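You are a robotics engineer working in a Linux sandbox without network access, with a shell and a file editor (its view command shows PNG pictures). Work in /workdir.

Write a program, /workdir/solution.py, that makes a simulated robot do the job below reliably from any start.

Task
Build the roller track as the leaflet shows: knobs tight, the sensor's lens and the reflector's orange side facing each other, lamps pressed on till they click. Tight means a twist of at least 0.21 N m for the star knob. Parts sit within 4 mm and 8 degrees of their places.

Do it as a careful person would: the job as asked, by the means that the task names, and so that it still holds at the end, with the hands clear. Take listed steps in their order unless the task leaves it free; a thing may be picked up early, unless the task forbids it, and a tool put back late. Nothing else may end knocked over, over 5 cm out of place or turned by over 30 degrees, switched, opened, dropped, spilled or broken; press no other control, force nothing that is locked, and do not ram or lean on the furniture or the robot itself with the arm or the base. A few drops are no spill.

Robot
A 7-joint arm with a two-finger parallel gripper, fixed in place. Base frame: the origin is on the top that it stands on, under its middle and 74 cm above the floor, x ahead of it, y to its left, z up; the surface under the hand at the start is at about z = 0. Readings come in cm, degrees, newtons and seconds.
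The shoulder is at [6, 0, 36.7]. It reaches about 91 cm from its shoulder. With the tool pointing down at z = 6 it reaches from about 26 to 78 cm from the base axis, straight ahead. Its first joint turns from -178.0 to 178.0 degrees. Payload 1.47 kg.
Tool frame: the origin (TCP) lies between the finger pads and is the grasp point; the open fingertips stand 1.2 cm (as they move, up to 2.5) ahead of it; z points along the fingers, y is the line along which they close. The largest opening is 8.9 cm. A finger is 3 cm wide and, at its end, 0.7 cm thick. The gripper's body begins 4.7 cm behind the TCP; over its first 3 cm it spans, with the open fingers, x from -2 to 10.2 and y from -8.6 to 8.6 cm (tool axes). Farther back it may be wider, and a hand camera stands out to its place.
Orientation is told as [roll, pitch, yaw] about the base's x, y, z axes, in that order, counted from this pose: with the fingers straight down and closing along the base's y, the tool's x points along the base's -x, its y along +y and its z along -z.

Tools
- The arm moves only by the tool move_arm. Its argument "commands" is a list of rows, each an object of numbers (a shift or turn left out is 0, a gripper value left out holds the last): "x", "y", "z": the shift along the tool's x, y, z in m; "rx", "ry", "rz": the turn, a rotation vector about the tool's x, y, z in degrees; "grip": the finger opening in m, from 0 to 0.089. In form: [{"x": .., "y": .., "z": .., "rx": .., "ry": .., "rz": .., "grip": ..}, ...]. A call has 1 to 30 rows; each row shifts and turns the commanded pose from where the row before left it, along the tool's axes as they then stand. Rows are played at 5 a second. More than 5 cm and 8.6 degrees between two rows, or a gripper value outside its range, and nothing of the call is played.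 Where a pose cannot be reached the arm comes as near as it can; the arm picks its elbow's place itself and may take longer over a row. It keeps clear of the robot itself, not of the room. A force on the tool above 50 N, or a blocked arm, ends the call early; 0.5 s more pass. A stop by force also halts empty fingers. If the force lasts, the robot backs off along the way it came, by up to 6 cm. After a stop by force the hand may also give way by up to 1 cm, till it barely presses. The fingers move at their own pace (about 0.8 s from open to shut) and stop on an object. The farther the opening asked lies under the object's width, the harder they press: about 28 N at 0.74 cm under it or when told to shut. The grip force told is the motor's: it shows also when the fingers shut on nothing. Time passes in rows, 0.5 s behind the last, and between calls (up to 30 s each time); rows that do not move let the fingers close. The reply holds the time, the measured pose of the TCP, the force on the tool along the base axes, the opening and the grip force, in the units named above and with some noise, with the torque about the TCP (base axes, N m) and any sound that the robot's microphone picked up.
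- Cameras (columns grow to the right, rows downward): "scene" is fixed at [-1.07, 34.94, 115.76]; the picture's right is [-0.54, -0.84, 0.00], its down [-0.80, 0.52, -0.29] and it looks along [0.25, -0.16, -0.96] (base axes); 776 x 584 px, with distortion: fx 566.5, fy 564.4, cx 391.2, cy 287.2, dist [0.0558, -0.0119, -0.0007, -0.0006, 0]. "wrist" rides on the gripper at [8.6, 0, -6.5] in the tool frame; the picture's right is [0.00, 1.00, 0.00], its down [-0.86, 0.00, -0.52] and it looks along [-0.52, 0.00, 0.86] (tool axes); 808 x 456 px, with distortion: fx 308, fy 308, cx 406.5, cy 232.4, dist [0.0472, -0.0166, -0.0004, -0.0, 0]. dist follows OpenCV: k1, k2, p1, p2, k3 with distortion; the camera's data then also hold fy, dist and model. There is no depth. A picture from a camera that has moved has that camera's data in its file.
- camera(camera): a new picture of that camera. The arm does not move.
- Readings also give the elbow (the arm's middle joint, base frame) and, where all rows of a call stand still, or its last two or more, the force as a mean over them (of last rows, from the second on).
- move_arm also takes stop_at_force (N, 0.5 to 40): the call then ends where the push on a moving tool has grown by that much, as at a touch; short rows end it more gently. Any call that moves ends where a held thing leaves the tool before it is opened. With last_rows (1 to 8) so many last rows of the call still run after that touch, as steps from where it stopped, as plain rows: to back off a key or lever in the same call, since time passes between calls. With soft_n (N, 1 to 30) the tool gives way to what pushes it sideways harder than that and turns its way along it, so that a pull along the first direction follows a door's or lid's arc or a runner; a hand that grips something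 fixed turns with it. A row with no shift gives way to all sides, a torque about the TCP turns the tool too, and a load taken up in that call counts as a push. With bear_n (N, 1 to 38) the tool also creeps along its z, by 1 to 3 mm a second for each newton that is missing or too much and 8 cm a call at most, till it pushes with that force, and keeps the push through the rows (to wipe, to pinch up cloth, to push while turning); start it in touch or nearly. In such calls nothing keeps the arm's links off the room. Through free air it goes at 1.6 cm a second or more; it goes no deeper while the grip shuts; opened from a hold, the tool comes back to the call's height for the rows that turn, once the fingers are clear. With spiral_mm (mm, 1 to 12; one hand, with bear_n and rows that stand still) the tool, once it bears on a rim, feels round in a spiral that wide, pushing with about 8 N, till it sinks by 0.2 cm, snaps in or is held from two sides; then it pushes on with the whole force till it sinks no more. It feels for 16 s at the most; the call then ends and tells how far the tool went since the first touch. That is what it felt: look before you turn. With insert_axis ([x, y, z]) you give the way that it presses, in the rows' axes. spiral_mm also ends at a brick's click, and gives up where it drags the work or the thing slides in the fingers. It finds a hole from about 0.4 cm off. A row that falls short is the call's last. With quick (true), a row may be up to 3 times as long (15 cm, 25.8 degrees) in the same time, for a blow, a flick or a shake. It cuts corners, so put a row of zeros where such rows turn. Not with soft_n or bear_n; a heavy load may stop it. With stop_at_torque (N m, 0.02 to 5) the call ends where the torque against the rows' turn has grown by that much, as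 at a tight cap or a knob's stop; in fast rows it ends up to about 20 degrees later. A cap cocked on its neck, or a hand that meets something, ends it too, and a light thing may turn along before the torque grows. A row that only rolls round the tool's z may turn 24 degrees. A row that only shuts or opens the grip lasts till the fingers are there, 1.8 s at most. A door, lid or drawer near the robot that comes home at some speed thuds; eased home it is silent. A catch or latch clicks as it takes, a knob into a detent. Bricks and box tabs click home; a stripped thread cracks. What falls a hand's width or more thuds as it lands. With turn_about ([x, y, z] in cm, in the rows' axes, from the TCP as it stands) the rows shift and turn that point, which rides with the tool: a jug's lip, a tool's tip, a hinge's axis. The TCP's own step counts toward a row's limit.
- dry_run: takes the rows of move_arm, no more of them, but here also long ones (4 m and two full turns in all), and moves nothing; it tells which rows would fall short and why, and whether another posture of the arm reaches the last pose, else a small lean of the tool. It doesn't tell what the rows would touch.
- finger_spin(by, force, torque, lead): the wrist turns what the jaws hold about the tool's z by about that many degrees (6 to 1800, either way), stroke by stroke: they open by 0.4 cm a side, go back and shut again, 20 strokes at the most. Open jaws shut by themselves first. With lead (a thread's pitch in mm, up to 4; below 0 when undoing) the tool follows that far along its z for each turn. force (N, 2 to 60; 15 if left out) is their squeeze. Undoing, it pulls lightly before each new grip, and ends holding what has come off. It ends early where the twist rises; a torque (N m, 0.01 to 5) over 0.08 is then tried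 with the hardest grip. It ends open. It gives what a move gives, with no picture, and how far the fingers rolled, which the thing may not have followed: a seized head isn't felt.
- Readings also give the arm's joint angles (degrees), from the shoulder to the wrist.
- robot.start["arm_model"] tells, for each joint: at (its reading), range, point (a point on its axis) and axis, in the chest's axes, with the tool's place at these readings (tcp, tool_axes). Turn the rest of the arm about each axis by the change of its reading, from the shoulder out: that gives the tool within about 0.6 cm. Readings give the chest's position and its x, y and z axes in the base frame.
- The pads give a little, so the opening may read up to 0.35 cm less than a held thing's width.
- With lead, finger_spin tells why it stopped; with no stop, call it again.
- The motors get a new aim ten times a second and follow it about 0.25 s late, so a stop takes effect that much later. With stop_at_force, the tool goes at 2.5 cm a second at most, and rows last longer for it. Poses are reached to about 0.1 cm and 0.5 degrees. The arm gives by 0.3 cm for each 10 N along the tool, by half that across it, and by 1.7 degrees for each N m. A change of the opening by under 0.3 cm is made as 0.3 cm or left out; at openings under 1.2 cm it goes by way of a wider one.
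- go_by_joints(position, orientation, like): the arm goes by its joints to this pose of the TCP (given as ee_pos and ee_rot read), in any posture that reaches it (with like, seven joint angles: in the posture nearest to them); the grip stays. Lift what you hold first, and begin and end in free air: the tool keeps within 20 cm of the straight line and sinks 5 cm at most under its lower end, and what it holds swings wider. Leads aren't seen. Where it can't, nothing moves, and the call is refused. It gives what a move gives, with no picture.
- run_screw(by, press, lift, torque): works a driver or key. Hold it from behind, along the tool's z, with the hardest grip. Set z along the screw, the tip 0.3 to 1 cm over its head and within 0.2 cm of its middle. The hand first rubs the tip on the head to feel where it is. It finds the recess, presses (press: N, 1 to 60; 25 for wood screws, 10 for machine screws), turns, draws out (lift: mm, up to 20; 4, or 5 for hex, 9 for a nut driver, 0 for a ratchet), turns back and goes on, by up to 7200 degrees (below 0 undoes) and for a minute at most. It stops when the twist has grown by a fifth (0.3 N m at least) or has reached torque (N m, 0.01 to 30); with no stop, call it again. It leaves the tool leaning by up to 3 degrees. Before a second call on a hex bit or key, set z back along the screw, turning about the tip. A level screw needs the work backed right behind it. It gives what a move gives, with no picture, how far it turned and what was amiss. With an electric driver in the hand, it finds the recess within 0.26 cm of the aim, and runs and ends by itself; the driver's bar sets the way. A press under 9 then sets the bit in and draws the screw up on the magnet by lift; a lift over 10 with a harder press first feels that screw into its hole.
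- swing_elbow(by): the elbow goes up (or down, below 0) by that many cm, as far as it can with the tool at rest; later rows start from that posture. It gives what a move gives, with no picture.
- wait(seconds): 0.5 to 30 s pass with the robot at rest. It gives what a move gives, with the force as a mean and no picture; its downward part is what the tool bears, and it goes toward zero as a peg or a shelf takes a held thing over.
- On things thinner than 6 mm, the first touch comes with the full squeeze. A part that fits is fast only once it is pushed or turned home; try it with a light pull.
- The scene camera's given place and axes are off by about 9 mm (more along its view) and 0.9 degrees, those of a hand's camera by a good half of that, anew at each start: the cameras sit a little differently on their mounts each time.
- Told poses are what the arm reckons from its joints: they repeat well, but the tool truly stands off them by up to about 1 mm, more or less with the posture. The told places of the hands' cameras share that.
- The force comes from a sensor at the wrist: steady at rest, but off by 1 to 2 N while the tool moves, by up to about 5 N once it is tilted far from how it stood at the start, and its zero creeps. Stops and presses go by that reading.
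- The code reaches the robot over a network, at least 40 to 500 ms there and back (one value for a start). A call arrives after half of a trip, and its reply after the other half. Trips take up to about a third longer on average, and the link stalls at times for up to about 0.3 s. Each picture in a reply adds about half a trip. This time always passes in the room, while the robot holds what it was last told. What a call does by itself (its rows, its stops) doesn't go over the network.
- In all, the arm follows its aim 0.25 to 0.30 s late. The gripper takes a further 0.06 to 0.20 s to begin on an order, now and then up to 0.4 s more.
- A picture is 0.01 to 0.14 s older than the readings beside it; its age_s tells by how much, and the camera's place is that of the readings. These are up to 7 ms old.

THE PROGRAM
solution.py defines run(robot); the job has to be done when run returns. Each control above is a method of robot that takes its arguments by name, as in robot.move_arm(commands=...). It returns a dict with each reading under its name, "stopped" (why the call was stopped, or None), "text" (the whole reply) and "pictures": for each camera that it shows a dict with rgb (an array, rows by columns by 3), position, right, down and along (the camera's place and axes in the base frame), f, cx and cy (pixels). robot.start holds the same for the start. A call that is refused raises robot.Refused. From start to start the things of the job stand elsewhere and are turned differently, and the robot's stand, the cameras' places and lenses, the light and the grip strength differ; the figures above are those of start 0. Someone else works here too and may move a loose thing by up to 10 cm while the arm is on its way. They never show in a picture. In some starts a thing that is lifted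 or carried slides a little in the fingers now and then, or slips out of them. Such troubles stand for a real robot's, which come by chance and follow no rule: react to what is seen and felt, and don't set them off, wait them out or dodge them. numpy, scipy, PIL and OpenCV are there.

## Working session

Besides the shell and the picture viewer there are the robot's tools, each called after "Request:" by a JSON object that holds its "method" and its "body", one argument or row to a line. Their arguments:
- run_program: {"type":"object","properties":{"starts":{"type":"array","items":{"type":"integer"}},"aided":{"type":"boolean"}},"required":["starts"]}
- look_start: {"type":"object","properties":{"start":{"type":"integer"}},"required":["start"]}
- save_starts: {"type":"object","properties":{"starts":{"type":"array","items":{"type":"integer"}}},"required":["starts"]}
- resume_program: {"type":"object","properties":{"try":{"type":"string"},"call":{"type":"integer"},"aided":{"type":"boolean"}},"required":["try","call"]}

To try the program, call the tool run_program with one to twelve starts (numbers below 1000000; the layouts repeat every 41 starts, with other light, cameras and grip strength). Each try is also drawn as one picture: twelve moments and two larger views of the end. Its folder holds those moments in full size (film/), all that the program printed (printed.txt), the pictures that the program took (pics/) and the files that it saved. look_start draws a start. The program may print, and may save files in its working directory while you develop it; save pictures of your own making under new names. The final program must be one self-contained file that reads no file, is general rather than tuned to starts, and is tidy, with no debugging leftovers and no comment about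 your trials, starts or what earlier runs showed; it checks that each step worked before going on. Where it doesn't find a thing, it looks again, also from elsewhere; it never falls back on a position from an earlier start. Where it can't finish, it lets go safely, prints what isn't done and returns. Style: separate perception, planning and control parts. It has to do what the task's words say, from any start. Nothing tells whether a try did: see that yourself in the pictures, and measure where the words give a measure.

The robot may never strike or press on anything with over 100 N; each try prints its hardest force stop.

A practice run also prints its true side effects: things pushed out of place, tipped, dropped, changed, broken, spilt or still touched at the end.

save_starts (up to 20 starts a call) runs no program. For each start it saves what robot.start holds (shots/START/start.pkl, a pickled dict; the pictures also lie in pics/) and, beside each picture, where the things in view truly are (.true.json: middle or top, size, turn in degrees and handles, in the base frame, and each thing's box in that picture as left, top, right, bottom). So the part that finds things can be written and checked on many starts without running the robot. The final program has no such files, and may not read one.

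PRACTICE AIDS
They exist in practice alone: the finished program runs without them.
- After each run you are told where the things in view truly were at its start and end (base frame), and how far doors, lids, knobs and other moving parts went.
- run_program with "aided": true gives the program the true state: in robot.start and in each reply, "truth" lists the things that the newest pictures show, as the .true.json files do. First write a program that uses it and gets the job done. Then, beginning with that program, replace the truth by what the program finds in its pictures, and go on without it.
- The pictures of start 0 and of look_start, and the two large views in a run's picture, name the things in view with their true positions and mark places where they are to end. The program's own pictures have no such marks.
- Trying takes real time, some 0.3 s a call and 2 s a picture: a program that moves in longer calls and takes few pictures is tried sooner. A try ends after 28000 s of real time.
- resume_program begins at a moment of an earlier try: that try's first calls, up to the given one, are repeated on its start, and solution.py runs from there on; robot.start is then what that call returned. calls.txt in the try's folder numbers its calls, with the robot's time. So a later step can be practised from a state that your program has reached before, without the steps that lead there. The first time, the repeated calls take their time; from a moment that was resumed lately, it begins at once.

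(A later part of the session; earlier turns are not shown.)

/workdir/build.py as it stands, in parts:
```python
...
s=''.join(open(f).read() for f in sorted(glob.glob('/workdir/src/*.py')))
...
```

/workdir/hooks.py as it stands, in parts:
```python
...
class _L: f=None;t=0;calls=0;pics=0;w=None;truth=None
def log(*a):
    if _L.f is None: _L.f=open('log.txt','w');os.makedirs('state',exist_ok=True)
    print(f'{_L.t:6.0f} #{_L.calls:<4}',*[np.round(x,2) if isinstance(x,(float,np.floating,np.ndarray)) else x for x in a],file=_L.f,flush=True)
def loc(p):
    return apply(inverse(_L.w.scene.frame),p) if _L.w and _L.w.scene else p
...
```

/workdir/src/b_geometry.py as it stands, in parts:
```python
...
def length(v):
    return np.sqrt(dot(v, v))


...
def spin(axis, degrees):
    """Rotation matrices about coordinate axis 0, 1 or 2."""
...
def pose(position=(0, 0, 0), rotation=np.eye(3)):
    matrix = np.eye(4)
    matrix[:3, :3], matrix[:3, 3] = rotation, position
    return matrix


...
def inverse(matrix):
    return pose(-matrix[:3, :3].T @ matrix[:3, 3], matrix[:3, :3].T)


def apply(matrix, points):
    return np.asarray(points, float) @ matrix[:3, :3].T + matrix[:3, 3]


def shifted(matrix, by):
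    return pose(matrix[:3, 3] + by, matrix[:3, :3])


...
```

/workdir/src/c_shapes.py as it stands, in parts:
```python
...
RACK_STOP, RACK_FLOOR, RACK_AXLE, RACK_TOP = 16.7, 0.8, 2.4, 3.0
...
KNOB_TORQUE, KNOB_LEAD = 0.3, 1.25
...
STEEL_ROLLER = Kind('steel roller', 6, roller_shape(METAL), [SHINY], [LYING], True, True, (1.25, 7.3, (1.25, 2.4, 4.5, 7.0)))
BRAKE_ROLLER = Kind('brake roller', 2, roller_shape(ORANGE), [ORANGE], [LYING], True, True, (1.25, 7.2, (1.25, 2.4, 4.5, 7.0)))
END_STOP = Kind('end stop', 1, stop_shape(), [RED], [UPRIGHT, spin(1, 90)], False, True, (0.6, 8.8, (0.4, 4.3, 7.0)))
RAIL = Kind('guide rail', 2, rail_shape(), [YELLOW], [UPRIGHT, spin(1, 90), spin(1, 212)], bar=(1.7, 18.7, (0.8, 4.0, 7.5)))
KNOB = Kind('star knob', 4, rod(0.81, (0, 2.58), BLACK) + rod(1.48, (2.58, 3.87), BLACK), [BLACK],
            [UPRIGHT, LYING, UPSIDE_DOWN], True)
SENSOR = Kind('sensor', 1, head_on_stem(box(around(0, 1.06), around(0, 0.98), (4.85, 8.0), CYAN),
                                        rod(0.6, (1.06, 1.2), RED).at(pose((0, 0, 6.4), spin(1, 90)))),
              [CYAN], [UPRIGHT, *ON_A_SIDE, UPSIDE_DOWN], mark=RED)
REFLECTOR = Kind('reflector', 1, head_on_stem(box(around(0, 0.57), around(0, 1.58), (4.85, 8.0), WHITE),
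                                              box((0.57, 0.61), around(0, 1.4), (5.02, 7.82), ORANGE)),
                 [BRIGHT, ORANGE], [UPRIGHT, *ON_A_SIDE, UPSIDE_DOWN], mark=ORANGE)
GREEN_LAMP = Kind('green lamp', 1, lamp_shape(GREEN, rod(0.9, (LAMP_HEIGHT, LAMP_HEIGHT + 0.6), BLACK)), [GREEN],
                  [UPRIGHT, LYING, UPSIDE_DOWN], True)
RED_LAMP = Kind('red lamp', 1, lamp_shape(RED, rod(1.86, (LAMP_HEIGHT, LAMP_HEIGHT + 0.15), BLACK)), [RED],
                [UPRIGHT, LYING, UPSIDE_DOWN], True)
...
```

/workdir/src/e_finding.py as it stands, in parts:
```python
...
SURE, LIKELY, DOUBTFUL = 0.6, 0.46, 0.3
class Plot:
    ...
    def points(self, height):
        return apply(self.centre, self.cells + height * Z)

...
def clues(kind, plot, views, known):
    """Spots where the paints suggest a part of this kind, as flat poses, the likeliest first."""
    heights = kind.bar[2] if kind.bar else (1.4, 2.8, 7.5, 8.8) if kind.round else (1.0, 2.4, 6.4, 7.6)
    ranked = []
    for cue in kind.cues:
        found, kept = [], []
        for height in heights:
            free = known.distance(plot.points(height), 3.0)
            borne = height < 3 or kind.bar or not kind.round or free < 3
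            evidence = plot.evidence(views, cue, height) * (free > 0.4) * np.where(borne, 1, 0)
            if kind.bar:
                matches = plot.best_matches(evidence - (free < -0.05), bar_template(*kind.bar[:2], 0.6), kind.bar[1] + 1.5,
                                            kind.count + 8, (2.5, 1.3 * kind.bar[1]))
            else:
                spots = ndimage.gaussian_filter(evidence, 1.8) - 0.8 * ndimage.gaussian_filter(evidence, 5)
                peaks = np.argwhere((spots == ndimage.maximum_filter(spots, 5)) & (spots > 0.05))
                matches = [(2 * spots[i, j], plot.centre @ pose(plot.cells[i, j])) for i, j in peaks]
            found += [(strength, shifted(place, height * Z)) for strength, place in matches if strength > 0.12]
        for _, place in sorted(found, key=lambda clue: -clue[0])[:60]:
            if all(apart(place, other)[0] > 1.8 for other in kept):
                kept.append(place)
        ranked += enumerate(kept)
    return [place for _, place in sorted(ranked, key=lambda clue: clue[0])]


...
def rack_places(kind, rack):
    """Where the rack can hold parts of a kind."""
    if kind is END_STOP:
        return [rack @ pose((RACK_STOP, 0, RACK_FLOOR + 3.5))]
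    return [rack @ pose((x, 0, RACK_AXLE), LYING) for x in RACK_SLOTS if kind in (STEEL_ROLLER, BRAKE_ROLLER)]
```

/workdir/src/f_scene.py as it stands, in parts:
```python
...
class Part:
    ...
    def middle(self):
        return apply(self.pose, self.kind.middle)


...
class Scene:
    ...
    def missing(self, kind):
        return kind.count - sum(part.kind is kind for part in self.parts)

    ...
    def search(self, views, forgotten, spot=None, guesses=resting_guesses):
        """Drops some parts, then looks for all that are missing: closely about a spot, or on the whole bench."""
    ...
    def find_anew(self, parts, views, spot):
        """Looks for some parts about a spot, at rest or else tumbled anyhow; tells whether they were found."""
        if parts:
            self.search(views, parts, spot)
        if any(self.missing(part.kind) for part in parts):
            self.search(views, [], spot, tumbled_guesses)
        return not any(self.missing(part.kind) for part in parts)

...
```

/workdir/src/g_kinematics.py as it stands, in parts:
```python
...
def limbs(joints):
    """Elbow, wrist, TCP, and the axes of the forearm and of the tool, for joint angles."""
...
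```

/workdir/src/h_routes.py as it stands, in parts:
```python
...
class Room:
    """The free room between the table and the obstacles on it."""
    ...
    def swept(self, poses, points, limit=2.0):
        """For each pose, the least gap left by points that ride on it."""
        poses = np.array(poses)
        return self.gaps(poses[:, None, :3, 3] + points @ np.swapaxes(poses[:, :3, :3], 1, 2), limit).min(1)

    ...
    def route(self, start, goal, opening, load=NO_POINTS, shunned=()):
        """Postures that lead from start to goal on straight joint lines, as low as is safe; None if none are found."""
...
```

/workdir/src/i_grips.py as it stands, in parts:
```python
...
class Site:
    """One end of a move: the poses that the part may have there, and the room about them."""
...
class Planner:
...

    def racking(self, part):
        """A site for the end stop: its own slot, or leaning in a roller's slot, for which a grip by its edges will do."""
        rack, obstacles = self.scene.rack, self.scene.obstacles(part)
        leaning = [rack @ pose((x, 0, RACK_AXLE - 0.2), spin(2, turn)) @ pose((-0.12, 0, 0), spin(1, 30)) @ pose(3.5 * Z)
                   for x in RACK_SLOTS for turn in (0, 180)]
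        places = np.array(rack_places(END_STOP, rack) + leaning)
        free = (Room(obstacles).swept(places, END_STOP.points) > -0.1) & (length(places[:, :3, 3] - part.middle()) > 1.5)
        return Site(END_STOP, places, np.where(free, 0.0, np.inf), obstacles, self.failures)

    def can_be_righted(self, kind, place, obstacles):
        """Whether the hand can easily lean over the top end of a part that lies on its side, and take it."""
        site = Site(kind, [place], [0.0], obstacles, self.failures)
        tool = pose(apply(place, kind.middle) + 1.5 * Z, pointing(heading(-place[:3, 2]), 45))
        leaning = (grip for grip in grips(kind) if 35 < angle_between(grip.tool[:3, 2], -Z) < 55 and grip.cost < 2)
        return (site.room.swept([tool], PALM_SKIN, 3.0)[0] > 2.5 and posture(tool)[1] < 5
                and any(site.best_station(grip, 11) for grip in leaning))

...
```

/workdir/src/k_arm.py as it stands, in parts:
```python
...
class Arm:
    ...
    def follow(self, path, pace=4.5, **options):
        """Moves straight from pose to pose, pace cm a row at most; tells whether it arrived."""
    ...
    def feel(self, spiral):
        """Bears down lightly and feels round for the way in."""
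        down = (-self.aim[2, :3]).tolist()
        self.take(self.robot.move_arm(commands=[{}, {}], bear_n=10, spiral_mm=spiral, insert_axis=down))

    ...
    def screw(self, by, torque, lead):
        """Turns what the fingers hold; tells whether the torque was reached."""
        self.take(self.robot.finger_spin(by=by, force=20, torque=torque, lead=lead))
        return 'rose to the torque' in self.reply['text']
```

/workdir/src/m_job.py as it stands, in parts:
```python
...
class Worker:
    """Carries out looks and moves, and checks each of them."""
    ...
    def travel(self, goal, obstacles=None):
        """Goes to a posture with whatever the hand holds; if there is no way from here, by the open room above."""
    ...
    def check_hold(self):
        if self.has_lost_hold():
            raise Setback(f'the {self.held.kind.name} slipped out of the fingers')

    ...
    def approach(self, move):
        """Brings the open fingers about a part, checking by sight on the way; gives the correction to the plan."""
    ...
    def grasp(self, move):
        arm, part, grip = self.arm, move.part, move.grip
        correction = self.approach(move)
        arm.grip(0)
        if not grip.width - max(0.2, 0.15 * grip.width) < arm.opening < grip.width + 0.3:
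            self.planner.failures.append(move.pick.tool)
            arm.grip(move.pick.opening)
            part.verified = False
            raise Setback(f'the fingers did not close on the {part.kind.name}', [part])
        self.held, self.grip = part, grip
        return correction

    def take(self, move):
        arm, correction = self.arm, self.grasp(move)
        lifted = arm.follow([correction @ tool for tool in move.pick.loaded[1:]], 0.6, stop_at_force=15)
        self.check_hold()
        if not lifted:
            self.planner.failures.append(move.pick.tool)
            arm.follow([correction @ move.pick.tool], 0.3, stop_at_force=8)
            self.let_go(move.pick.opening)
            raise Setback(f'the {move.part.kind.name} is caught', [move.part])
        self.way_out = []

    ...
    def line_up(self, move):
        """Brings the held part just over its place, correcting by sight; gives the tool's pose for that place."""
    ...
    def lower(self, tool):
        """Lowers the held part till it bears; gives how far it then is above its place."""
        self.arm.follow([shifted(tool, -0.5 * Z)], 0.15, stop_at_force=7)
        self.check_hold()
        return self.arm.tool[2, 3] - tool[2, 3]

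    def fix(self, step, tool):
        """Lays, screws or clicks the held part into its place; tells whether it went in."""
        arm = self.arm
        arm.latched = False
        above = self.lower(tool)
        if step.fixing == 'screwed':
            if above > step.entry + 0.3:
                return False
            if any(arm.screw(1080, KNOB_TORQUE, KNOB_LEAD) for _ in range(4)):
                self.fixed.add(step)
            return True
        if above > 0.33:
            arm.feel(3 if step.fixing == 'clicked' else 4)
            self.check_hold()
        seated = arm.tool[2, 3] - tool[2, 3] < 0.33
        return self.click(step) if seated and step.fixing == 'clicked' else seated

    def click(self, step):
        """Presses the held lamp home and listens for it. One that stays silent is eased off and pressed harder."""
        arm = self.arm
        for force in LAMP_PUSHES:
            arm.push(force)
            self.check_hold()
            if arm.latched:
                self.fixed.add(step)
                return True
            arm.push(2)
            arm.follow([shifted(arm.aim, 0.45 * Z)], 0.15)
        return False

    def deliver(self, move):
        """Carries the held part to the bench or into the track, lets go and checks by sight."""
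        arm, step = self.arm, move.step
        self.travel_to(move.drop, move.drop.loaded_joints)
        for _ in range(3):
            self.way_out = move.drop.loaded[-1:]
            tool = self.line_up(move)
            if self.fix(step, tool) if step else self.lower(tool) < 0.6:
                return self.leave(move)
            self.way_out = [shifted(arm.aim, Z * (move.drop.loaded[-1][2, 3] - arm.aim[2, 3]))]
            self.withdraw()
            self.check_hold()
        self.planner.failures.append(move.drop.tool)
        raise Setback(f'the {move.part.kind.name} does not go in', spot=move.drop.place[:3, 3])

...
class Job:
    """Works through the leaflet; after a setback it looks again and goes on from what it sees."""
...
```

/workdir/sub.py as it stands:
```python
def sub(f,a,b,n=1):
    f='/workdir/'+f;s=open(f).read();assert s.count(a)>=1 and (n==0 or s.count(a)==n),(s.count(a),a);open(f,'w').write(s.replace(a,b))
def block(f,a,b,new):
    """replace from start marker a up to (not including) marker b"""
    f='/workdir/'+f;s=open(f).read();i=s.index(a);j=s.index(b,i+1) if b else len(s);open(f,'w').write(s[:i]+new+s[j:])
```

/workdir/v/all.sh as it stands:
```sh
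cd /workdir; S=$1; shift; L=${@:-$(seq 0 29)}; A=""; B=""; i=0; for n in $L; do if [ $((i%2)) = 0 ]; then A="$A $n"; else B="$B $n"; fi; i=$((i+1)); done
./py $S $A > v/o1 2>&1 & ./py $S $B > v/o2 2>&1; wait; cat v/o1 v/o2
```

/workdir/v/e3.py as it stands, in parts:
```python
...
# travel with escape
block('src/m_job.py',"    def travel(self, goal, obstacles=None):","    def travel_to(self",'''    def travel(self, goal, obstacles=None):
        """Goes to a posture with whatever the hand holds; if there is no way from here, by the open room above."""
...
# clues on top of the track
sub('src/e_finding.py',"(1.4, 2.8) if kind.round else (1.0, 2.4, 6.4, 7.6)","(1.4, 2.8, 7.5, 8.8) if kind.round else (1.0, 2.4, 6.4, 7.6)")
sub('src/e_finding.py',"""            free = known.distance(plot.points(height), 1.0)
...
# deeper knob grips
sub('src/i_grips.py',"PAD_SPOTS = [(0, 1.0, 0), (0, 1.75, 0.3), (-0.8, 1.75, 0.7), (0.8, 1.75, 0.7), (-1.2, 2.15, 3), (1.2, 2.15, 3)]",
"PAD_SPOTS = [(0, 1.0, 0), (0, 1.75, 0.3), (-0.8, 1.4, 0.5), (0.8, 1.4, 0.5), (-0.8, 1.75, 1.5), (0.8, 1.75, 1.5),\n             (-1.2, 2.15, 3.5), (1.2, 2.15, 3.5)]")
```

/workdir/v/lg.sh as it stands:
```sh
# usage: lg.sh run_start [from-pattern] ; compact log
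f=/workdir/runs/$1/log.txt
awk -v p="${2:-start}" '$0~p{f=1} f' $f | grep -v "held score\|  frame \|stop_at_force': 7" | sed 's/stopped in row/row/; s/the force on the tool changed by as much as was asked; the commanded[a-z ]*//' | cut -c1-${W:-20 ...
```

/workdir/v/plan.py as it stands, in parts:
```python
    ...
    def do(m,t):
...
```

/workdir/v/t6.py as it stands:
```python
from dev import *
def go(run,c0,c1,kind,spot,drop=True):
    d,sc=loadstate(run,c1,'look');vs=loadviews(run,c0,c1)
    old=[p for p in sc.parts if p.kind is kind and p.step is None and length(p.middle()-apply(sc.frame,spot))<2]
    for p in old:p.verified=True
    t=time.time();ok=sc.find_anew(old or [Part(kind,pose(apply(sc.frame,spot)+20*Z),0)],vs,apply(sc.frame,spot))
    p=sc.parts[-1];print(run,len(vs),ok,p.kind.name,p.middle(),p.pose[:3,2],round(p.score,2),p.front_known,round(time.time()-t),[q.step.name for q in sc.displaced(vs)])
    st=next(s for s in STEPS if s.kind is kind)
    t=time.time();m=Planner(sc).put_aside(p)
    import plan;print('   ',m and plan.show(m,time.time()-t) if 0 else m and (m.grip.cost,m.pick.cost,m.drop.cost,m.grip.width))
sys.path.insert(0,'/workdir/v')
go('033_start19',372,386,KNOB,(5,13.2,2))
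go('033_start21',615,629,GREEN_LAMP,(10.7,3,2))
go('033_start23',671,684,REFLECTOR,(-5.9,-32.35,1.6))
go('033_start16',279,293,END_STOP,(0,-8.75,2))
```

```bash
cd /workdir && cat > v/e4.py <<'EOF'
from sub import *
sub('e_finding.py','''            borne = height < 3 or kind.bar or not kind.round or free < 3
            evidence = plot.evidence(views, cue, height) * (free > 0.4) * np.where(borne, 1, 0)
''','''            needs_support = height > 3 and kind.round and not kind.bar
            evidence = plot.evidence(views, cue, height) * (free > 0.4) * (free < (3 if needs_support else np.inf))
''')
block('i_grips.py','    def racking(self, part):','    def can_be_righted','''    def racking(self, part):
        """A site for the end stop: its slot in the rack, upright or else leaning, for which a grip by its edges will do."""
        rack, obstacles = self.scene.rack, self.scene.obstacles(part)
        leaning = [rack @ pose((RACK_STOP, 0, RACK_TOP - 0.45), spin(2, turn)) @ pose((-0.08, 0, 0), spin(1, 30)) @ pose(3.5 * Z)
                   for turn in (0, 180)]
        places = np.array(rack_places(END_STOP, rack) + leaning)
        free = (Room(obstacles).swept(places, END_STOP.points) > -0.1) & (length(places[:, :3, 3] - part.middle()) > 1.5)
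        return Site(END_STOP, places, np.where(free, 0.0, np.inf), obstacles, self.failures)

''')
EOF
cat sub.py; ./py v/e4.py; grep -n "def racking" -A12 src/i_grips.py; time ./py v/t6.py; cat v/t1.py; W=220 bash v/lg.sh 033_start5 "FAULT" | head -60
```

```text
def sub(f,a,b,n=1):
    f='/workdir/'+f;s=open(f).read();assert s.count(a)>=1 and (n==0 or s.count(a)==n),(s.count(a),a);open(f,'w').write(s.replace(a,b))
def block(f,a,b,new):
    """replace from start marker a up to (not including) marker b"""
    f='/workdir/'+f;s=open(f).read();i=s.index(a);j=s.index(b,i+1) if b else len(s);open(f,'w').write(s[:i]+new+s[j:])
248:    def racking(self, part):
249-        """A site for the end stop: its own slot, or leaning in a roller's slot, for which a grip by its edges will do."""
250-        rack, obstacles = self.scene.rack, self.scene.obstacles(part)
251-        leaning = [rack @ pose((x, 0, RACK_AXLE - 0.2), spin(2, turn)) @ pose((-0.12, 0, 0), spin(1, 30)) @ pose(3.5 * Z)
252-                   for x in RACK_SLOTS for turn in (0, 180)]
253-        places = np.array(rack_places(END_STOP, rack) + leaning)
254-        free = (Room(obstacles).swept(places, END_STOP.points) > -0.1) & (length(places[:, :3, 3] - part.middle()) > 1.5)
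255-        return Site(END_STOP, places, np.where(free, 0.0, np.inf), obstacles, self.failures)
256-
257-    def can_be_righted(self, kind, place, obstacles):
258-        """Whether the hand can easily lean over the top end of a part that lies on its side, and take it."""
259-        site = Site(kind, [place], [0.0], obstacles, self.failures)
260-        tool = pose(apply(place, kind.middle) + 1.5 * Z, pointing(heading(-place[:3, 2]), 45))
033_start19 5 True star knob [37.15 19.69  7.22] [-0.01 -0.86  0.51] 0.66 True 15 []
    (np.float64(3.5), np.float64(3.434731079949191), np.float64(1.9277586222443817), 3.0)
033_start21 5 True green lamp [43.27 16.98  8.54] [-0.  0.  1.] 0.55 True 4 []
    (np.float64(0.0), np.float64(1.297604117472953), np.float64(0.0013799018035597676), 3.7)
033_start23 6 True reflector [ 26.6  -28.31   1.55] [-0.  1.  0.] 0.62 True 8 []
    (np.float64(0.8), np.float64(0.1908237310155798), np.float64(0.06885252384486526), np.float64(1.18))
import sys;sys.path.insert(0,'/workdir/v')
from plan import *
for n in sys.argv[1:]:
    sc=loadscene(n);pl=Planner(sc)
    for st in STEPS[:8]:
        p=sc.loose(st.kind)[0];p.pose=sc.frame@st.place;p.step=st
    rng=np.random.default_rng(int(n))
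    for kind,st in ((END_STOP,STEPS[8]),(RAIL,STEPS[9])):
        p=sc.loose(kind)[0];old=p.pose
        if kind is END_STOP and os.environ.get("R"): p.pose=sc.frame@st.place;p.step=st;continue
        if kind is RAIL: o=sc.loose(kind)[1];o.pose=sc.frame@STEPS[10].place;o.step=STEPS[10]
        for trial in range(3):
            for _ in range(1000):
                P=sc.frame@flat_pose(rng.uniform(-20,25),rng.uniform(-50,50),rng.uniform(0,360))@kind.rests[1]
                if sc.obstacles(p).distance(apply(P,kind.points)).min()>1.5: break
            p.pose=P;out=[]
            for k in range(3):
                t=time.time();m=pl.next_move(st)
                if not m: out.append('NONE');break
                out.append(show(m,time.time()-t))
                if not isinstance(m,Move): p.pose=m.place;continue
                if m.step: break
                if m.part is not p: m.part.pose=m.drop.place;continue
                if kind is END_STOP:
                    Q=m.drop.place;ax=Q[:3,1];s=np.sign(np.cross(Z,Q[:3,2]*np.sign(Q[2,2]))@ax);low=Q[:3,3]-3.5*Q[:3,2]*np.sign(Q[2,2])
                    p.pose=pose(low)@pose(rotation=Rotation.from_rotvec(ax*s*np.radians(11.5)).as_matrix())@pose(-low)@Q
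                    out.append(f'{angle_between(p.pose[:3,2],Z):.0f}')
                else:
                    Q=m.drop.place;p.pose=flat_pose(*Q[:2,3],heading(Q[:3,1])-90)
            print(n,P[:2,3].round(),' '.join(out),flush=True)
        p.pose=sc.frame@st.place;p.step=st
   585 #248    FAULT injected end stop lift (0, -13, 0) 15
   596 #252  SETBACK the end stop slipped out of the fingers []
   598 #253   look_again ['end stop'] [29.07 21.23  1.99]
   618 #263    search 3 views cpu 3.5 [('end stop', [34.9, 23.2, 0.5], 0.0, 0.75)]  []
   618 #263  ADVANCE end stop
   618 #263   planned True cpu 12.17
   618 #263   MOVE SHOVE top=True end stop at [34.9 23.2  0.5] by [0.5 1.9 0. ] lean 30 cost 5.0
   642 #267    refit approach end stop score 0.63 moved [0.15 1.44] err [-0.29  0.14  0.13]
   651 #269        move_arm {'bear_n': 5, 'soft_n': 3} [36.86 28.19  2.76] w 0.0 F [-2.0, -0.3, 4.5] None [] [] lbow: [28.81, 19.09, 38.41] joints allow a turn about the tool's z of: [210.0, -170.0] chest position: [0.01
   654 #270        move_arm {'bear_n': 5, 'soft_n': 12} [37.56 30.49  2.64] w 0.0 F [-1.5, -2.0, 4.7] None [] [] lbow: [28.29, 19.29, 32.81] joints allow a turn about the tool's z of: [200.0, -160.0] chest position: [0.0
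   660 #271   look_again ['end stop'] [35.43 25.32  0.53]
   672 #278    search 2 views cpu 0.2 [('end stop', [35.9, 25.2, 0.5], 0.0, 0.7)]  []
   672 #278  ADVANCE end stop
   672 #278   planned False cpu 22.31
   672 #278  SURVEY
   734 #305    search 12 views cpu 1.9 [('guide rail', [3.0, -31.9, 1.2], 1.0, 0.61), ('guide rail', [16.8, -0.5, 1.2], 1.0, 0.74), ('end stop', [36.0, 25.3, 0.2], 0.0, 0.78), ('green lamp', [4.3, -50.8, 2.0], 1.0, 0.87)
   734 #305    search 12 views cpu 0.5 []  []
   734 #305  ADVANCE end stop
   734 #305   planned True cpu 35.77
   734 #305   MOVE SHOVE top=True end stop at [36.  25.3  0.2] by [-2.9 -5.2  0. ] lean 30 cost 3.8
   781 #312    refit approach end stop score 0.71 moved [0.1  2.21] err [-0.14  0.11  0.07]
   790 #314        move_arm {'bear_n': 5, 'soft_n': 3} [35.66 25.42  2.65] w 0.0 F [-2.9, 1.0, 4.2] None [] [] lbow: [28.91, 18.91, 39.11] joints allow a turn about the tool's z of: [190.0, -190.0] chest position: [0.01,
   796 #315        move_arm {'bear_n': 5, 'soft_n': 12} [32.75 19.75  2.67] w 0.0 F [1.3, 2.8, 5.4] None [] []  elbow: [28.1, 17.6, 46.02] joints allow a turn about the tool's z of: [210.0, -200.0] chest position: [0.01,
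   801 #316   look_again ['end stop'] [32.94 20.04  0.19]
   820 #326    search 3 views cpu 0.32 [('end stop', [33.3, 20.2, 0.2], 0.0, 0.75)]  []
   820 #326  ADVANCE end stop
   820 #326   planned True cpu 27.77
   820 #326   MOVE SHOVE top=True end stop at [33.3 20.2  0.2] by [-1.4 -2.6  0. ] lean 15 cost 3.3
   857 #330    refit approach end stop score 0.56 moved [0.05 0.5 ] err [-0.17  0.13  0.01]
   866 #332        move_arm {'bear_n': 5, 'soft_n': 3} [34.75 25.07  2.81] w 0.0 F [-2.6, -0.4, 4.7] None [] [] elbow: [29.8, 17.57, 39.49] joints allow a turn about the tool's z of: [210.0, -170.0] chest position: [0.01
   869 #333        move_arm {'bear_n': 5, 'soft_n': 12} [33.22 22.23  2.82] w 0.0 F [-0.4, 3.8, 5.3] None [] [] elbow: [29.5, 16.71, 44.01] joints allow a turn about the tool's z of: [220.0, -180.0] chest position: [0.01
   874 #334   look_again ['end stop'] [31.85 17.53  0.19]
   898 #346    search 3 views cpu 5.47 [] MISSING ['end stop']
   898 #346    search 3 views cpu 1.82 [('end stop', [32.6, 18.7, 0.3], 0.07, 0.65)]  []
   898 #346  ADVANCE end stop
   898 #346   planned True cpu 28.8
   898 #346   MOVE SHOVE top=True end stop at [32.6 18.7  0.3] by [1.2 5.9 0. ] lean 15 cost 3.4
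   936 #350    refit approach end stop score 0.65 moved [0.02 0.63] err [-0.19  0.1   0.1 ]
   944 #352        move_arm {'bear_n': 5, 'soft_n': 3} [34.15 23.64  2.79] w 0.0 F [-1.5, 0.1, 4.9] None [] [] lbow: [29.89, 16.39, 43.49] joints allow a turn about the tool's z of: [240.0, -160.0] chest position: [0.01,
   950 #353        move_arm {'bear_n': 5, 'soft_n': 12} [35.33 29.9   2.8 ] w 0.0 F [-0.6, -1.6, 3.7] None [] [] elbow: [29.12, 18.4, 33.11] joints allow a turn about the tool's z of: [210.0, -140.0] chest position: [0.0
   955 #354   look_again ['end stop'] [33.79 24.64  0.32]
   974 #363    search 3 views cpu 2.56 [('end stop', [34.0, 25.0, 0.2], -0.0, 0.67)]  []
   974 #363  ADVANCE end stop
   974 #363   planned True cpu 20.84
   974 #363   MOVE SHOVE top=True end stop at [34.  25.   0.2] by [-1.3 -2.7  0. ] lean 15 cost 2.1
  1005 #367    refit approach end stop score 0.68 moved [0.03 0.23] err [-0.12  0.05 -0.02]
  1013 #369        move_arm {'bear_n': 5, 'soft_n': 3} [33.81 25.27  2.81] w 0.0 F [-2.1, 0.2, 4.3] None [] [] elbow: [29.49, 17.81, 40.8] joints allow a turn about the tool's z of: [210.0, -170.0] chest position: [0.01,
  1017 #370        move_arm {'bear_n': 5, 'soft_n': 12} [32.38 22.3   2.81] w 0.0 F [1.0, 2.1, 4.7] None [] [] elbow: [29.08, 16.91, 44.7] joints allow a turn about the tool's z of: [220.0, -180.0] chest position: [0.01,
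  1022 #371   look_again ['end stop'] [32.66 22.33  0.17]
  1041 #381    search 3 views cpu 0.32 [('end stop', [32.7, 22.1, 0.2], -0.0, 0.64)]  []
  1041 #381  ADVANCE end stop
  1041 #381   planned True cpu 22.51
  1041 #381   MOVE SHOVE top=True end stop at [32.7 22.1  0.2] by [-1.4 -2.7  0. ] lean 15 cost 3.3
  1072 #385    refit approach end stop score 0.64 moved [0.07 0.49] err [-0.19  0.04  0.  ]
  1081 #387        move_arm {'bear_n': 5, 'soft_n': 3} [34.21 26.93  2.79] w 0.0 F [-2.5, -0.4, 5.6] None [] [] elbow: [29.59, 18.11, 37.9] joints allow a turn about the tool's z of: [200.0, -170.0] chest position: [0.01
  1084 #388        move_arm {'bear_n': 5, 'soft_n': 12} [32.74 24.    2.81] w 0.0 F [0.3, 2.1, 5.6] None [] [] lbow: [29.51, 17.11, 43.11] joints allow a turn about the tool's z of: [210.0, -180.0] chest position: [0.01,
  1089 #389   look_again ['end stop'] [31.36 19.33  0.18]
  1108 #399    search 3 views cpu 3.8 [('end stop', [31.4, 19.3, 0.2], 0.0, 0.73)]  []
  1108 #399  ADVANCE end stop
  1108 #399   planned True cpu 23.61Traceback (most recent call last):
  File "/workdir/v/e4.py", line 2, in <module>
    sub('e_finding.py','''            borne = height < 3 or kind.bar or not kind.round or free < 3
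    ~~~^^^^^^^^^^^^^^^^^^^^^^^^^^^^^^^^^^^^^^^^^^^^^^^^^^^^^^^^^^^^^^^^^^^^^^^^^^^^^^^^^^^^^^^^^^^
                evidence = plot.evidence(views, cue, height) * (free > 0.4) * np.where(borne, 1, 0)
                ^^^^^^^^^^^^^^^^^^^^^^^^^^^^^^^^^^^^^^^^^^^^^^^^^^^^^^^^^^^^^^^^^^^^^^^^^^^^^^^^^^^
    ''','''            needs_support = height > 3 and kind.round and not kind.bar
    ^^^^^^^^^^^^^^^^^^^^^^^^^^^^^^^^^^^^^^^^^^^^^^^^^^^^^^^^^^^^^^^^^^^^^^^^^^^^^
                evidence = plot.evidence(views, cue, height) * (free > 0.4) * (free < (3 if needs_support else np.inf))
                ^^^^^^^^^^^^^^^^^^^^^^^^^^^^^^^^^^^^^^^^^^^^^^^^^^^^^^^^^^^^^^^^^^^^^^^^^^^^^^^^^^^^^^^^^^^^^^^^^^^^^^^
    ''')
    ^^^^
  File "/workdir/sub.py", line 2, in sub
    f='/workdir/'+f;s=open(f).read();assert s.count(a)>=1 and (n==0 or s.count(a)==n),(s.count(a),a);open(f,'w').write(s.replace(a,b))
                      ~~~~^^^
FileNotFoundError: [Errno 2] No such file or directory: '/workdir/e_finding.py'
Traceback (most recent call last):
  File "/workdir/v/t6.py", line 15, in <module>
    go('033_start16',279,293,END_STOP,(0,-8.75,2))
    ~~^^^^^^^^^^^^^^^^^^^^^^^^^^^^^^^^^^^^^^^^^^^^
  File "/workdir/v/t6.py", line 6, in go
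    t=time.time();ok=sc.find_anew(old or [Part(kind,pose(apply(sc.frame,spot)+20*Z),0)],vs,apply(sc.frame,spot))
                     ~~~~~~~~~~~~^^^^^^^^^^^^^^^^^^^^^^^^^^^^^^^^^^^^^^^^^^^^^^^^^^^^^^^^^^^^^^^^^^^^^^^^^^^^^^^
  File "/workdir/src/f_scene.py", line 135, in find_anew
    self.search(views, parts, spot)
    ~~~~~~~~~~~^^^^^^^^^^^^^^^^^^^^
  File "/workdir/src/f_scene.py", line 123, in search
    for place, score in find_parts(kind, self.missing(kind), plot, views, self.solid(), hints, guesses, credible):
                        ~~~~~~~~~~^^^^^^^^^^^^^^^^^^^^^^^^^^^^^^^^^^^^^^^^^^^^^^^^^^^^^^^^^^^^^^^^^^^^^^^^^^^^^^^
  File "/workdir/src/e_finding.py", line 310, in find_parts
    for place, score in attempts():
                        ~~~~~~~~^^
  File "/workdir/src/e_finding.py", line 304, in attempts
    for rank, clue in enumerate(clues(kind, plot, views, known)[:2 * wanted + 40]):
                                ~~~~~^^^^^^^^^^^^^^^^^^^^^^^^^^
  File "/workdir/src/e_finding.py", line 141, in clues
    evidence = plot.evidence(views, cue, height) * (free > 0.4) * np.where(borne, 1, 0)
                                                                  ~~~~~~~~^^^^^^^^^^^^^
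ValueError: setting an array element with a sequence. The requested array has an inhomogeneous shape after 1 dimensions. The detected shape was (3,) + inhomogeneous part.

real	0m38.900s
user	0m37.421s
sys	0m0.876s
```

```bash
cd /workdir && sed -i "s/'e_finding.py'/'src\/e_finding.py'/; s/'i_grips.py'/'src\/i_grips.py'/" v/e4.py && ./py v/e4.py && ./py v/t6.py | tail -2; grep -n "" runs/033_start16/log.txt | awk '/FAULT/{f=1} f' | cut -c1-210 | head -70
```

```text
033_start16 5 True end stop [32.52  1.83  3.8 ] [ 0.   -0.09  1.  ] 0.58 True 15 ['roller 5', 'roller 6']
    None
142:   514 #273    FAULT injected end stop hover (0, 10, 0) 10
143:   524 #277  SETBACK the end stop slipped out of the fingers []
144:   529 #279   look_again ['end stop'] [ 0.07 -8.75  2.  ]
145:   548 #293    DISPLACED ['roller 5', 'roller 6']
146:   548 #293    search 5 views cpu 24.04 [('steel roller', [-0.5, 9.1, 1.3], 0.03, 0.56), ('steel roller', [-0.0, -12.6, 2.1], 0.0, 0.5)] MISSING ['end stop']
147:   548 #293    search 5 views cpu 8.56 [('end stop', [0.2, -4.2, 6.8], 0.04, 0.66)]  []
148:   548 #293  ADVANCE roller 5
149:   548 #293   MOVE guide rail at [  2.6 -25.    1.2] -> [-20.  36.   0.] lean 0,0 cost 1.1,0.4,0.3 op 2.1,2.1 ways 2
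150:   584 #297    refit approach guide rail score 0.9 moved [0.02 0.09] err [-0.04  0.02 -0.01]
151:   590 #299    grasped w 0.29
152:   604 #306    held score 0.95 shift [ 0.01 -0.01  0.24] turn [ 0.18  1.64 -0.05] err [-0.02 -0.13 -0.  ]
153:   606 #308    held score 0.95 shift [-0.    0.   -0.01] turn [ 0.1   0.06 -0.02] err [ 0.01 -0.1  -0.09]
154:   609 #310    held score 0.96 shift [-0.   -0.   -0.04] turn [ 0.09 -0.08  0.  ] err [-0.05 -0.07 -0.05]
155:   612 #312        move_arm {'stop_at_force': 7} [-22.58  39.15   3.38] w 0.29 F [-0.1, -1.1, 0.2] stopped in row 9: the force on the tool changed by as much as was asked; the commanded pos [] [] 
156:   612 #312    lowered, above 0.03
157:   618 #315    refit leave guide rail score 0.96 moved [0.06 0.36] err [-0.01 -0.04 -0.01]
158:   618 #315  ADVANCE roller 5
159:   618 #315   MOVE end stop at [ 0.2 -4.2  6.8] -> [-9. 36.  5.] lean 2,60 cost 4.3,1.0,17.0 op 8.8,8.2 ways 2
160:   645 #321    refit approach end stop score 0.63 moved [0.03 0.25] err [-0.07 -0.06  0.13]
161:   653 #323        move_arm {} [ 0.4  -3.99  9.25] w 0.0 F [0.1, -1.3, -0.6] stopped in row 1: the held thing left the tool; the commanded pose is now the measured one [] [] 
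162:   656 #324  SETBACK the fingers did not close on the end stop [('end stop', array([ 0.2, -4.2,  6.8]))]
163:   659 #325   look_again ['end stop'] [ 0.19 -4.18  6.84]
164:   681 #343    search 5 views cpu 9.49 [('end stop', [0.4, -0.8, 6.8], 0.14, 0.68)]  []
165:   681 #343  ADVANCE roller 5
166:   681 #343   MOVE end stop at [ 0.4 -0.8  6.8] -> [-9. 36.  5.] lean 8,60 cost 5.4,1.3,16.9 op 8.8,8.2 ways 2
167:   699 #348    refit approach end stop score 0.69 moved [0.05 0.11] err [-0.06 -0.05  0.12]
168:   706 #350        move_arm {} [ 3.57 -1.03  9.32] w 2.52 F [-0.3, -1.2, 0.4] stopped in row 1: the force on the tool passed its limit at 50 N (the readings are from af [] [] 
169:   707 #351  SETBACK the fingers did not close on the end stop [('end stop', array([ 0.4, -0.8,  6.8]))]
170:   711 #352   look_again ['end stop'] [ 0.41 -0.77  6.83]
171:   734 #370    search 5 views cpu 0.74 [('end stop', [0.5, -1.0, 6.8], 0.06, 0.75)]  []
172:   734 #370  ADVANCE roller 5
173:   734 #370   MOVE end stop at [ 0.5 -1.   6.8] -> [-9. 36.  5.] lean 13,61 cost 5.8,1.7,17.1 op 8.8,7.8 ways 2
174:   747 #376    refit approach end stop score 0.58 moved [0.13 0.17] err [0.06 0.01 0.09]
175:   753 #378    grasped w 7.0
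176:   763 #383    held score 0.81 shift [ 0.59 -0.   -0.16] turn [ 0.04 -0.39 -0.17] err [-0.26  0.73  0.17]
177:   766 #385    held score 0.81 shift [ 0.02  0.   -0.01] turn [-0.05 -0.09  0.  ] err [-0.26  0.7   0.13]
178:   769 #387    held score 0.81 shift [-0.  0. -0.] turn [ 0.18 -0.07 -0.03] err [-0.26  0.65  0.16]
179:   772 #389        move_arm {'stop_at_force': 7} [-10.51  31.61   6.19] w 7.0 F [-0.5, -1.5, 0.4] stopped in row 8: the force on the tool changed by as much as was asked; the commanded pos [] [] 
180:   772 #389    lowered, above 0.04
181:   778 #392    refit leave end stop score 0.07 moved [0.46 0.12] err [-1.28  0.55  2.23]
182:   778 #392  SETBACK the end stop does not sit as it should [('end stop', array([-8.4, 35.5,  5.2]))]
183:   778 #392   look_again ['end stop'] [-8.39 35.53  5.23]
184:   798 #408    search 5 views cpu 3.11 [('end stop', [-7.2, 34.9, 3.0], -0.01, 0.81)]  []
185:   798 #408  ADVANCE roller 5
186:   798 #408   planned False cpu 35.24
187:   798 #408  SURVEY
188:   855 #436    search 12 views cpu 5.11 [('guide rail', [-21.1, 36.1, 1.2], 1.0, 0.94), ('guide rail', [-2.1, -32.7, 1.9], 0.14, 0.63), ('end stop', [-7.2, 35.0, 3.0], -0.01, 0.83), ('steel roller', [0.1, -
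189:   855 #436   look_again ['sensor'] [-27.1  -50.96   4.01]
190:   879 #448    search 17 views cpu 0.91 [('sensor', [-27.1, -51.0, 4.0], 1.0, 0.71)]  []
191:   879 #448    search 12 views cpu 0.49 []  []
192:   879 #448  ADVANCE roller 5
193:   879 #448  ADVANCE roller 6
194:   879 #448  ADVANCE end stop
195:   879 #448   MOVE end stop at [-7.2 35.   3. ] -> [-9. 36.  5.] lean 0,60 cost 4.3,1.8,16.9 op 8.8,8.2 ways 2
196:   888 #454    refit approach end stop score 0.63 moved [0.06 0.77] err [-0.09 -0.06  0.06]
197:   894 #456    grasped w 7.0
198:   895 #457        move_arm {'stop_at_force': 15} [-7.23 35.19  5.72] w 2.4 F [-1.7, -1.9, 9.0] stopped in row 2: the force on the tool changed by as much as was asked; the commanded pos [] [] 
199:   895 #457  SETBACK the end stop slipped out of the fingers []
200:   902 #459   look_again ['end stop'] [-7.23 35.19  2.  ]
201:   917 #471    search 5 views cpu 2.53 [('end stop', [-3.0, 35.6, 3.1], 0.05, 0.67)]  []
202:   917 #471  ADVANCE end stop
203:   917 #471   MOVE end stop at [-3.  35.6  3.1] -> [-9. 36.  5.] lean 3,60 cost 4.3,1.2,16.9 op 8.8,8.2 ways 2
204:   925 #475    refit approach end stop score 0.6 moved [0.05 0.33] err [-0.03 -0.02  0.06]
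205:   932 #477        move_arm {} [-3.06 35.98  5.6 ] w 0.0 F [-0.8, -1.7, 1.2] stopped in row 1: the held thing left the tool; the commanded pose is now the measured one [] [] 
206:   934 #478  SETBACK the fingers did not close on the end stop [('end stop', array([-2.9, 35.7,  3.1]))]
207:   938 #479   look_again ['end stop'] [-2.93 35.67  3.06]
208:   952 #491    search 5 views cpu 2.51 [('end stop', [0.6, 36.0, 3.1], 0.04, 0.69)]  []
209:   952 #491  ADVANCE end stop
210:   952 #491   MOVE end stop at [ 0.6 36.   3.1] -> [-9. 36.  5.] lean 3,60 cost 5.4,1.4,16.9 op 8.8,8.2 ways 2
211:   961 #495    refit approach end stop score 0.6 moved [0.05 0.14] err [-0.02 -0.09  0.05]
```

```bash
cd /workdir && cat > v/e5.py <<'EOF'
from sub import *
sub('src/f_scene.py','''        if parts:
            self.search(views, parts, spot)
        if any(self.missing(part.kind) for part in parts):
            self.search(views, [], spot, tumbled_guesses)
''','''        former = list(self.parts)
        if parts:
            self.search(views, parts, spot)
        unsure = [part for part in self.parts if part not in former and part.score < SURE]
        if unsure or any(self.missing(part.kind) for part in parts):
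            self.search(views, unsure, spot, tumbled_guesses)
''')
sub('src/m_job.py','''        correction = self.approach(move)
        arm.grip(0)
''','''        correction = self.approach(move)
        if part.kind is END_STOP and grip.width > 1:
            grip = self.reach_round(part, grip)
        arm.grip(0)
''')
sub('src/m_job.py','''    def take(self, move):
        arm, correction''','''    def reach_round(self, part, grip):
        """Lowers the fingertips beside the edges of a flat plate as far as they go; gives the grip that this makes."""
        arm = self.arm
        arm.grip(grip.width + 0.6)
        arm.follow([shifted(arm.aim, -0.6 * Z)], 0.15, stop_at_force=6)
        return grip._replace(tool=inverse(part.pose) @ arm.tool)

    def take(self, move):
        arm, correction''')
block('src/m_job.py','    def fix(self, step, tool):','    def click(self','''    def insert(self, tool, spiral):
        """Lowers the held part into a slot or onto a peg, feeling for the way if it catches; tells whether it went in."""
        if self.lower(tool) > 0.33:
            self.arm.feel(spiral)
            self.check_hold()
        return self.arm.tool[2, 3] - tool[2, 3] < 0.33

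    def fix(self, step, tool):
        """Puts the held part aside, or lays, screws or clicks it into its place; tells whether it got there."""
        arm = self.arm
        arm.latched = False
        if step is None and self.held.kind is not END_STOP:
            return self.lower(tool) < 0.6
        if step is None or step.fixing == 'laid':
            return self.insert(tool, 4)
        if step.fixing == 'clicked':
            return self.insert(tool, 3) and self.click(step)
        if self.lower(tool) > step.entry + 0.3:
            return False
        if any(arm.screw(1080, KNOB_TORQUE, KNOB_LEAD) for _ in range(4)):
            self.fixed.add(step)
        return True

''')
sub('src/m_job.py','''            tool = self.line_up(move)
            if self.fix(step, tool) if step else self.lower(tool) < 0.6:
''','''            if self.fix(step, self.line_up(move)):
''')
EOF
./py v/e5.py && time ./py v/t6.py
```

```text
033_start19 5 True star knob [37.15 19.69  7.22] [-0.01 -0.86  0.51] 0.66 True 14 []
    (np.float64(3.5), np.float64(3.434731079949191), np.float64(1.9277586222443817), 3.0)
033_start21 5 True green lamp [43.27 16.98  8.54] [-0.  0.  1.] 0.55 True 9 []
    (np.float64(0.0), np.float64(0.9096654380464078), np.float64(0.0013799018035597676), 3.7)
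033_start23 6 True reflector [ 26.6  -28.31   1.55] [-0.  1.  0.] 0.62 True 8 []
    (np.float64(0.8), np.float64(0.1908237310155798), np.float64(0.06885252384486526), np.float64(1.18))
033_start16 5 True end stop [32.6   4.85  6.84] [ 0.03 -1.   -0.04] 0.66 True 18 []
    (np.float64(4.3), np.float64(0.6090421680550394), np.float64(20.3864961224335), 7.0)
real	1m4.655s
user	1m3.729s
sys	0m0.808s
```

```bash
cd /workdir && cat > probes/fault.py <<'EOF'

_START=int(os.getcwd().rsplit('start',1)[1]) if 'start' in os.getcwd() else -1
# (kind, which carry of that kind into the track, share of the way)
_F=list({8:[(STEEL_ROLLER,3,0.85)],10:[(KNOB,1,0.8)],11:[(BRAKE_ROLLER,1,0.5)],13:[(RAIL,1,0.6)],14:[(RED_LAMP,0,0.9)],15:[(SENSOR,0,0.5)],
    17:[(GREEN_LAMP,0,0.4)],18:[(REFLECTOR,0,0.85)]}.get(_START,[]))
_CAP=2700
_C=collections.Counter();_dl=Worker.deliver
def _deliver(s,move):
    kind=move.part.kind
    for f in list(_F):
        if move.step and f[0] is kind and _C[kind]==f[1]:
            _F.remove(f);room=Room(s.scene.obstacles(s.held));load=apply(inverse(s.grip.tool),kind.points[::3])
            way=room.route(s.arm.joints,move.drop.loaded_joints,s.arm.opening,load)
            if way:
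                line=np.concatenate([np.linspace(a,b,30) for a,b in zip([s.arm.joints]+way,way)]);d=np.r_[0,np.cumsum(length(np.diff(limbs(line)[2],axis=0)))]
                with contextlib.suppress(Setback): s.travel(line[np.searchsorted(d,f[2]*d[-1])])
            log('  FAULT injected',kind.name,loc(s.arm.tool[:3,3]))
            s.arm.grip(s.grip.width+2);s.arm.robot.wait(seconds=1);s.arm.grip(0);s.check_hold()
    _C[kind]+=bool(move.step)
    return _dl(s,move)
Worker.deliver=_deliver
_adv=Job.advance
def _advance(s,st):
    if _L.t>_CAP: log('CAP');s.surveys=99;return
    return _adv(s,st)
Job.advance=_advance
EOF
cat build.py; time bash v/all.sh v/plan.py 8 10 11 13 14 15 17 18
```

```text
import glob,sys
s=''.join(open(f).read() for f in sorted(glob.glob('/workdir/src/*.py')))
if 'dev' in sys.argv: s+='\nimport sys\n'+open('/workdir/hooks.py').read()+''.join(open(f).read() for f in sys.argv[2:])
open('/workdir/solution.py','w').write(s)
8 stee>1[2,2 c4 9s] guid>l[12,12 c11] gree_park[40,50 c9] red _park[40,50 c9] 25 moves 25s
11 guid>l[0,0 c10 flip] 25 moves 34s
14 guid>l[0,0 c10 flip] star_park[30,60 c14] sens_park[50,40 c13] 24 moves 16s
17 stee>1[6,2 c4 7s] 24 moves 23s
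10 stee>1[14,2 c7 side 7s] star_park[41,30 c16] guid>l[12,12 c15 flip] 27 moves 34s
13 star_park[31,60 c14] 23 moves 21s
15 star_park[36,60 c21] stee>5[2,2 c5 11s] 23 moves 29s
18 star_park[41,50 c15] 23 moves 23s
real	1m47.954s
user	3m24.665s
sys	0m0.231s
```

```bash
cd /workdir && python3 build.py dev probes/fault.py && ./py -c "
import solution"
```

```text
(no output)
```

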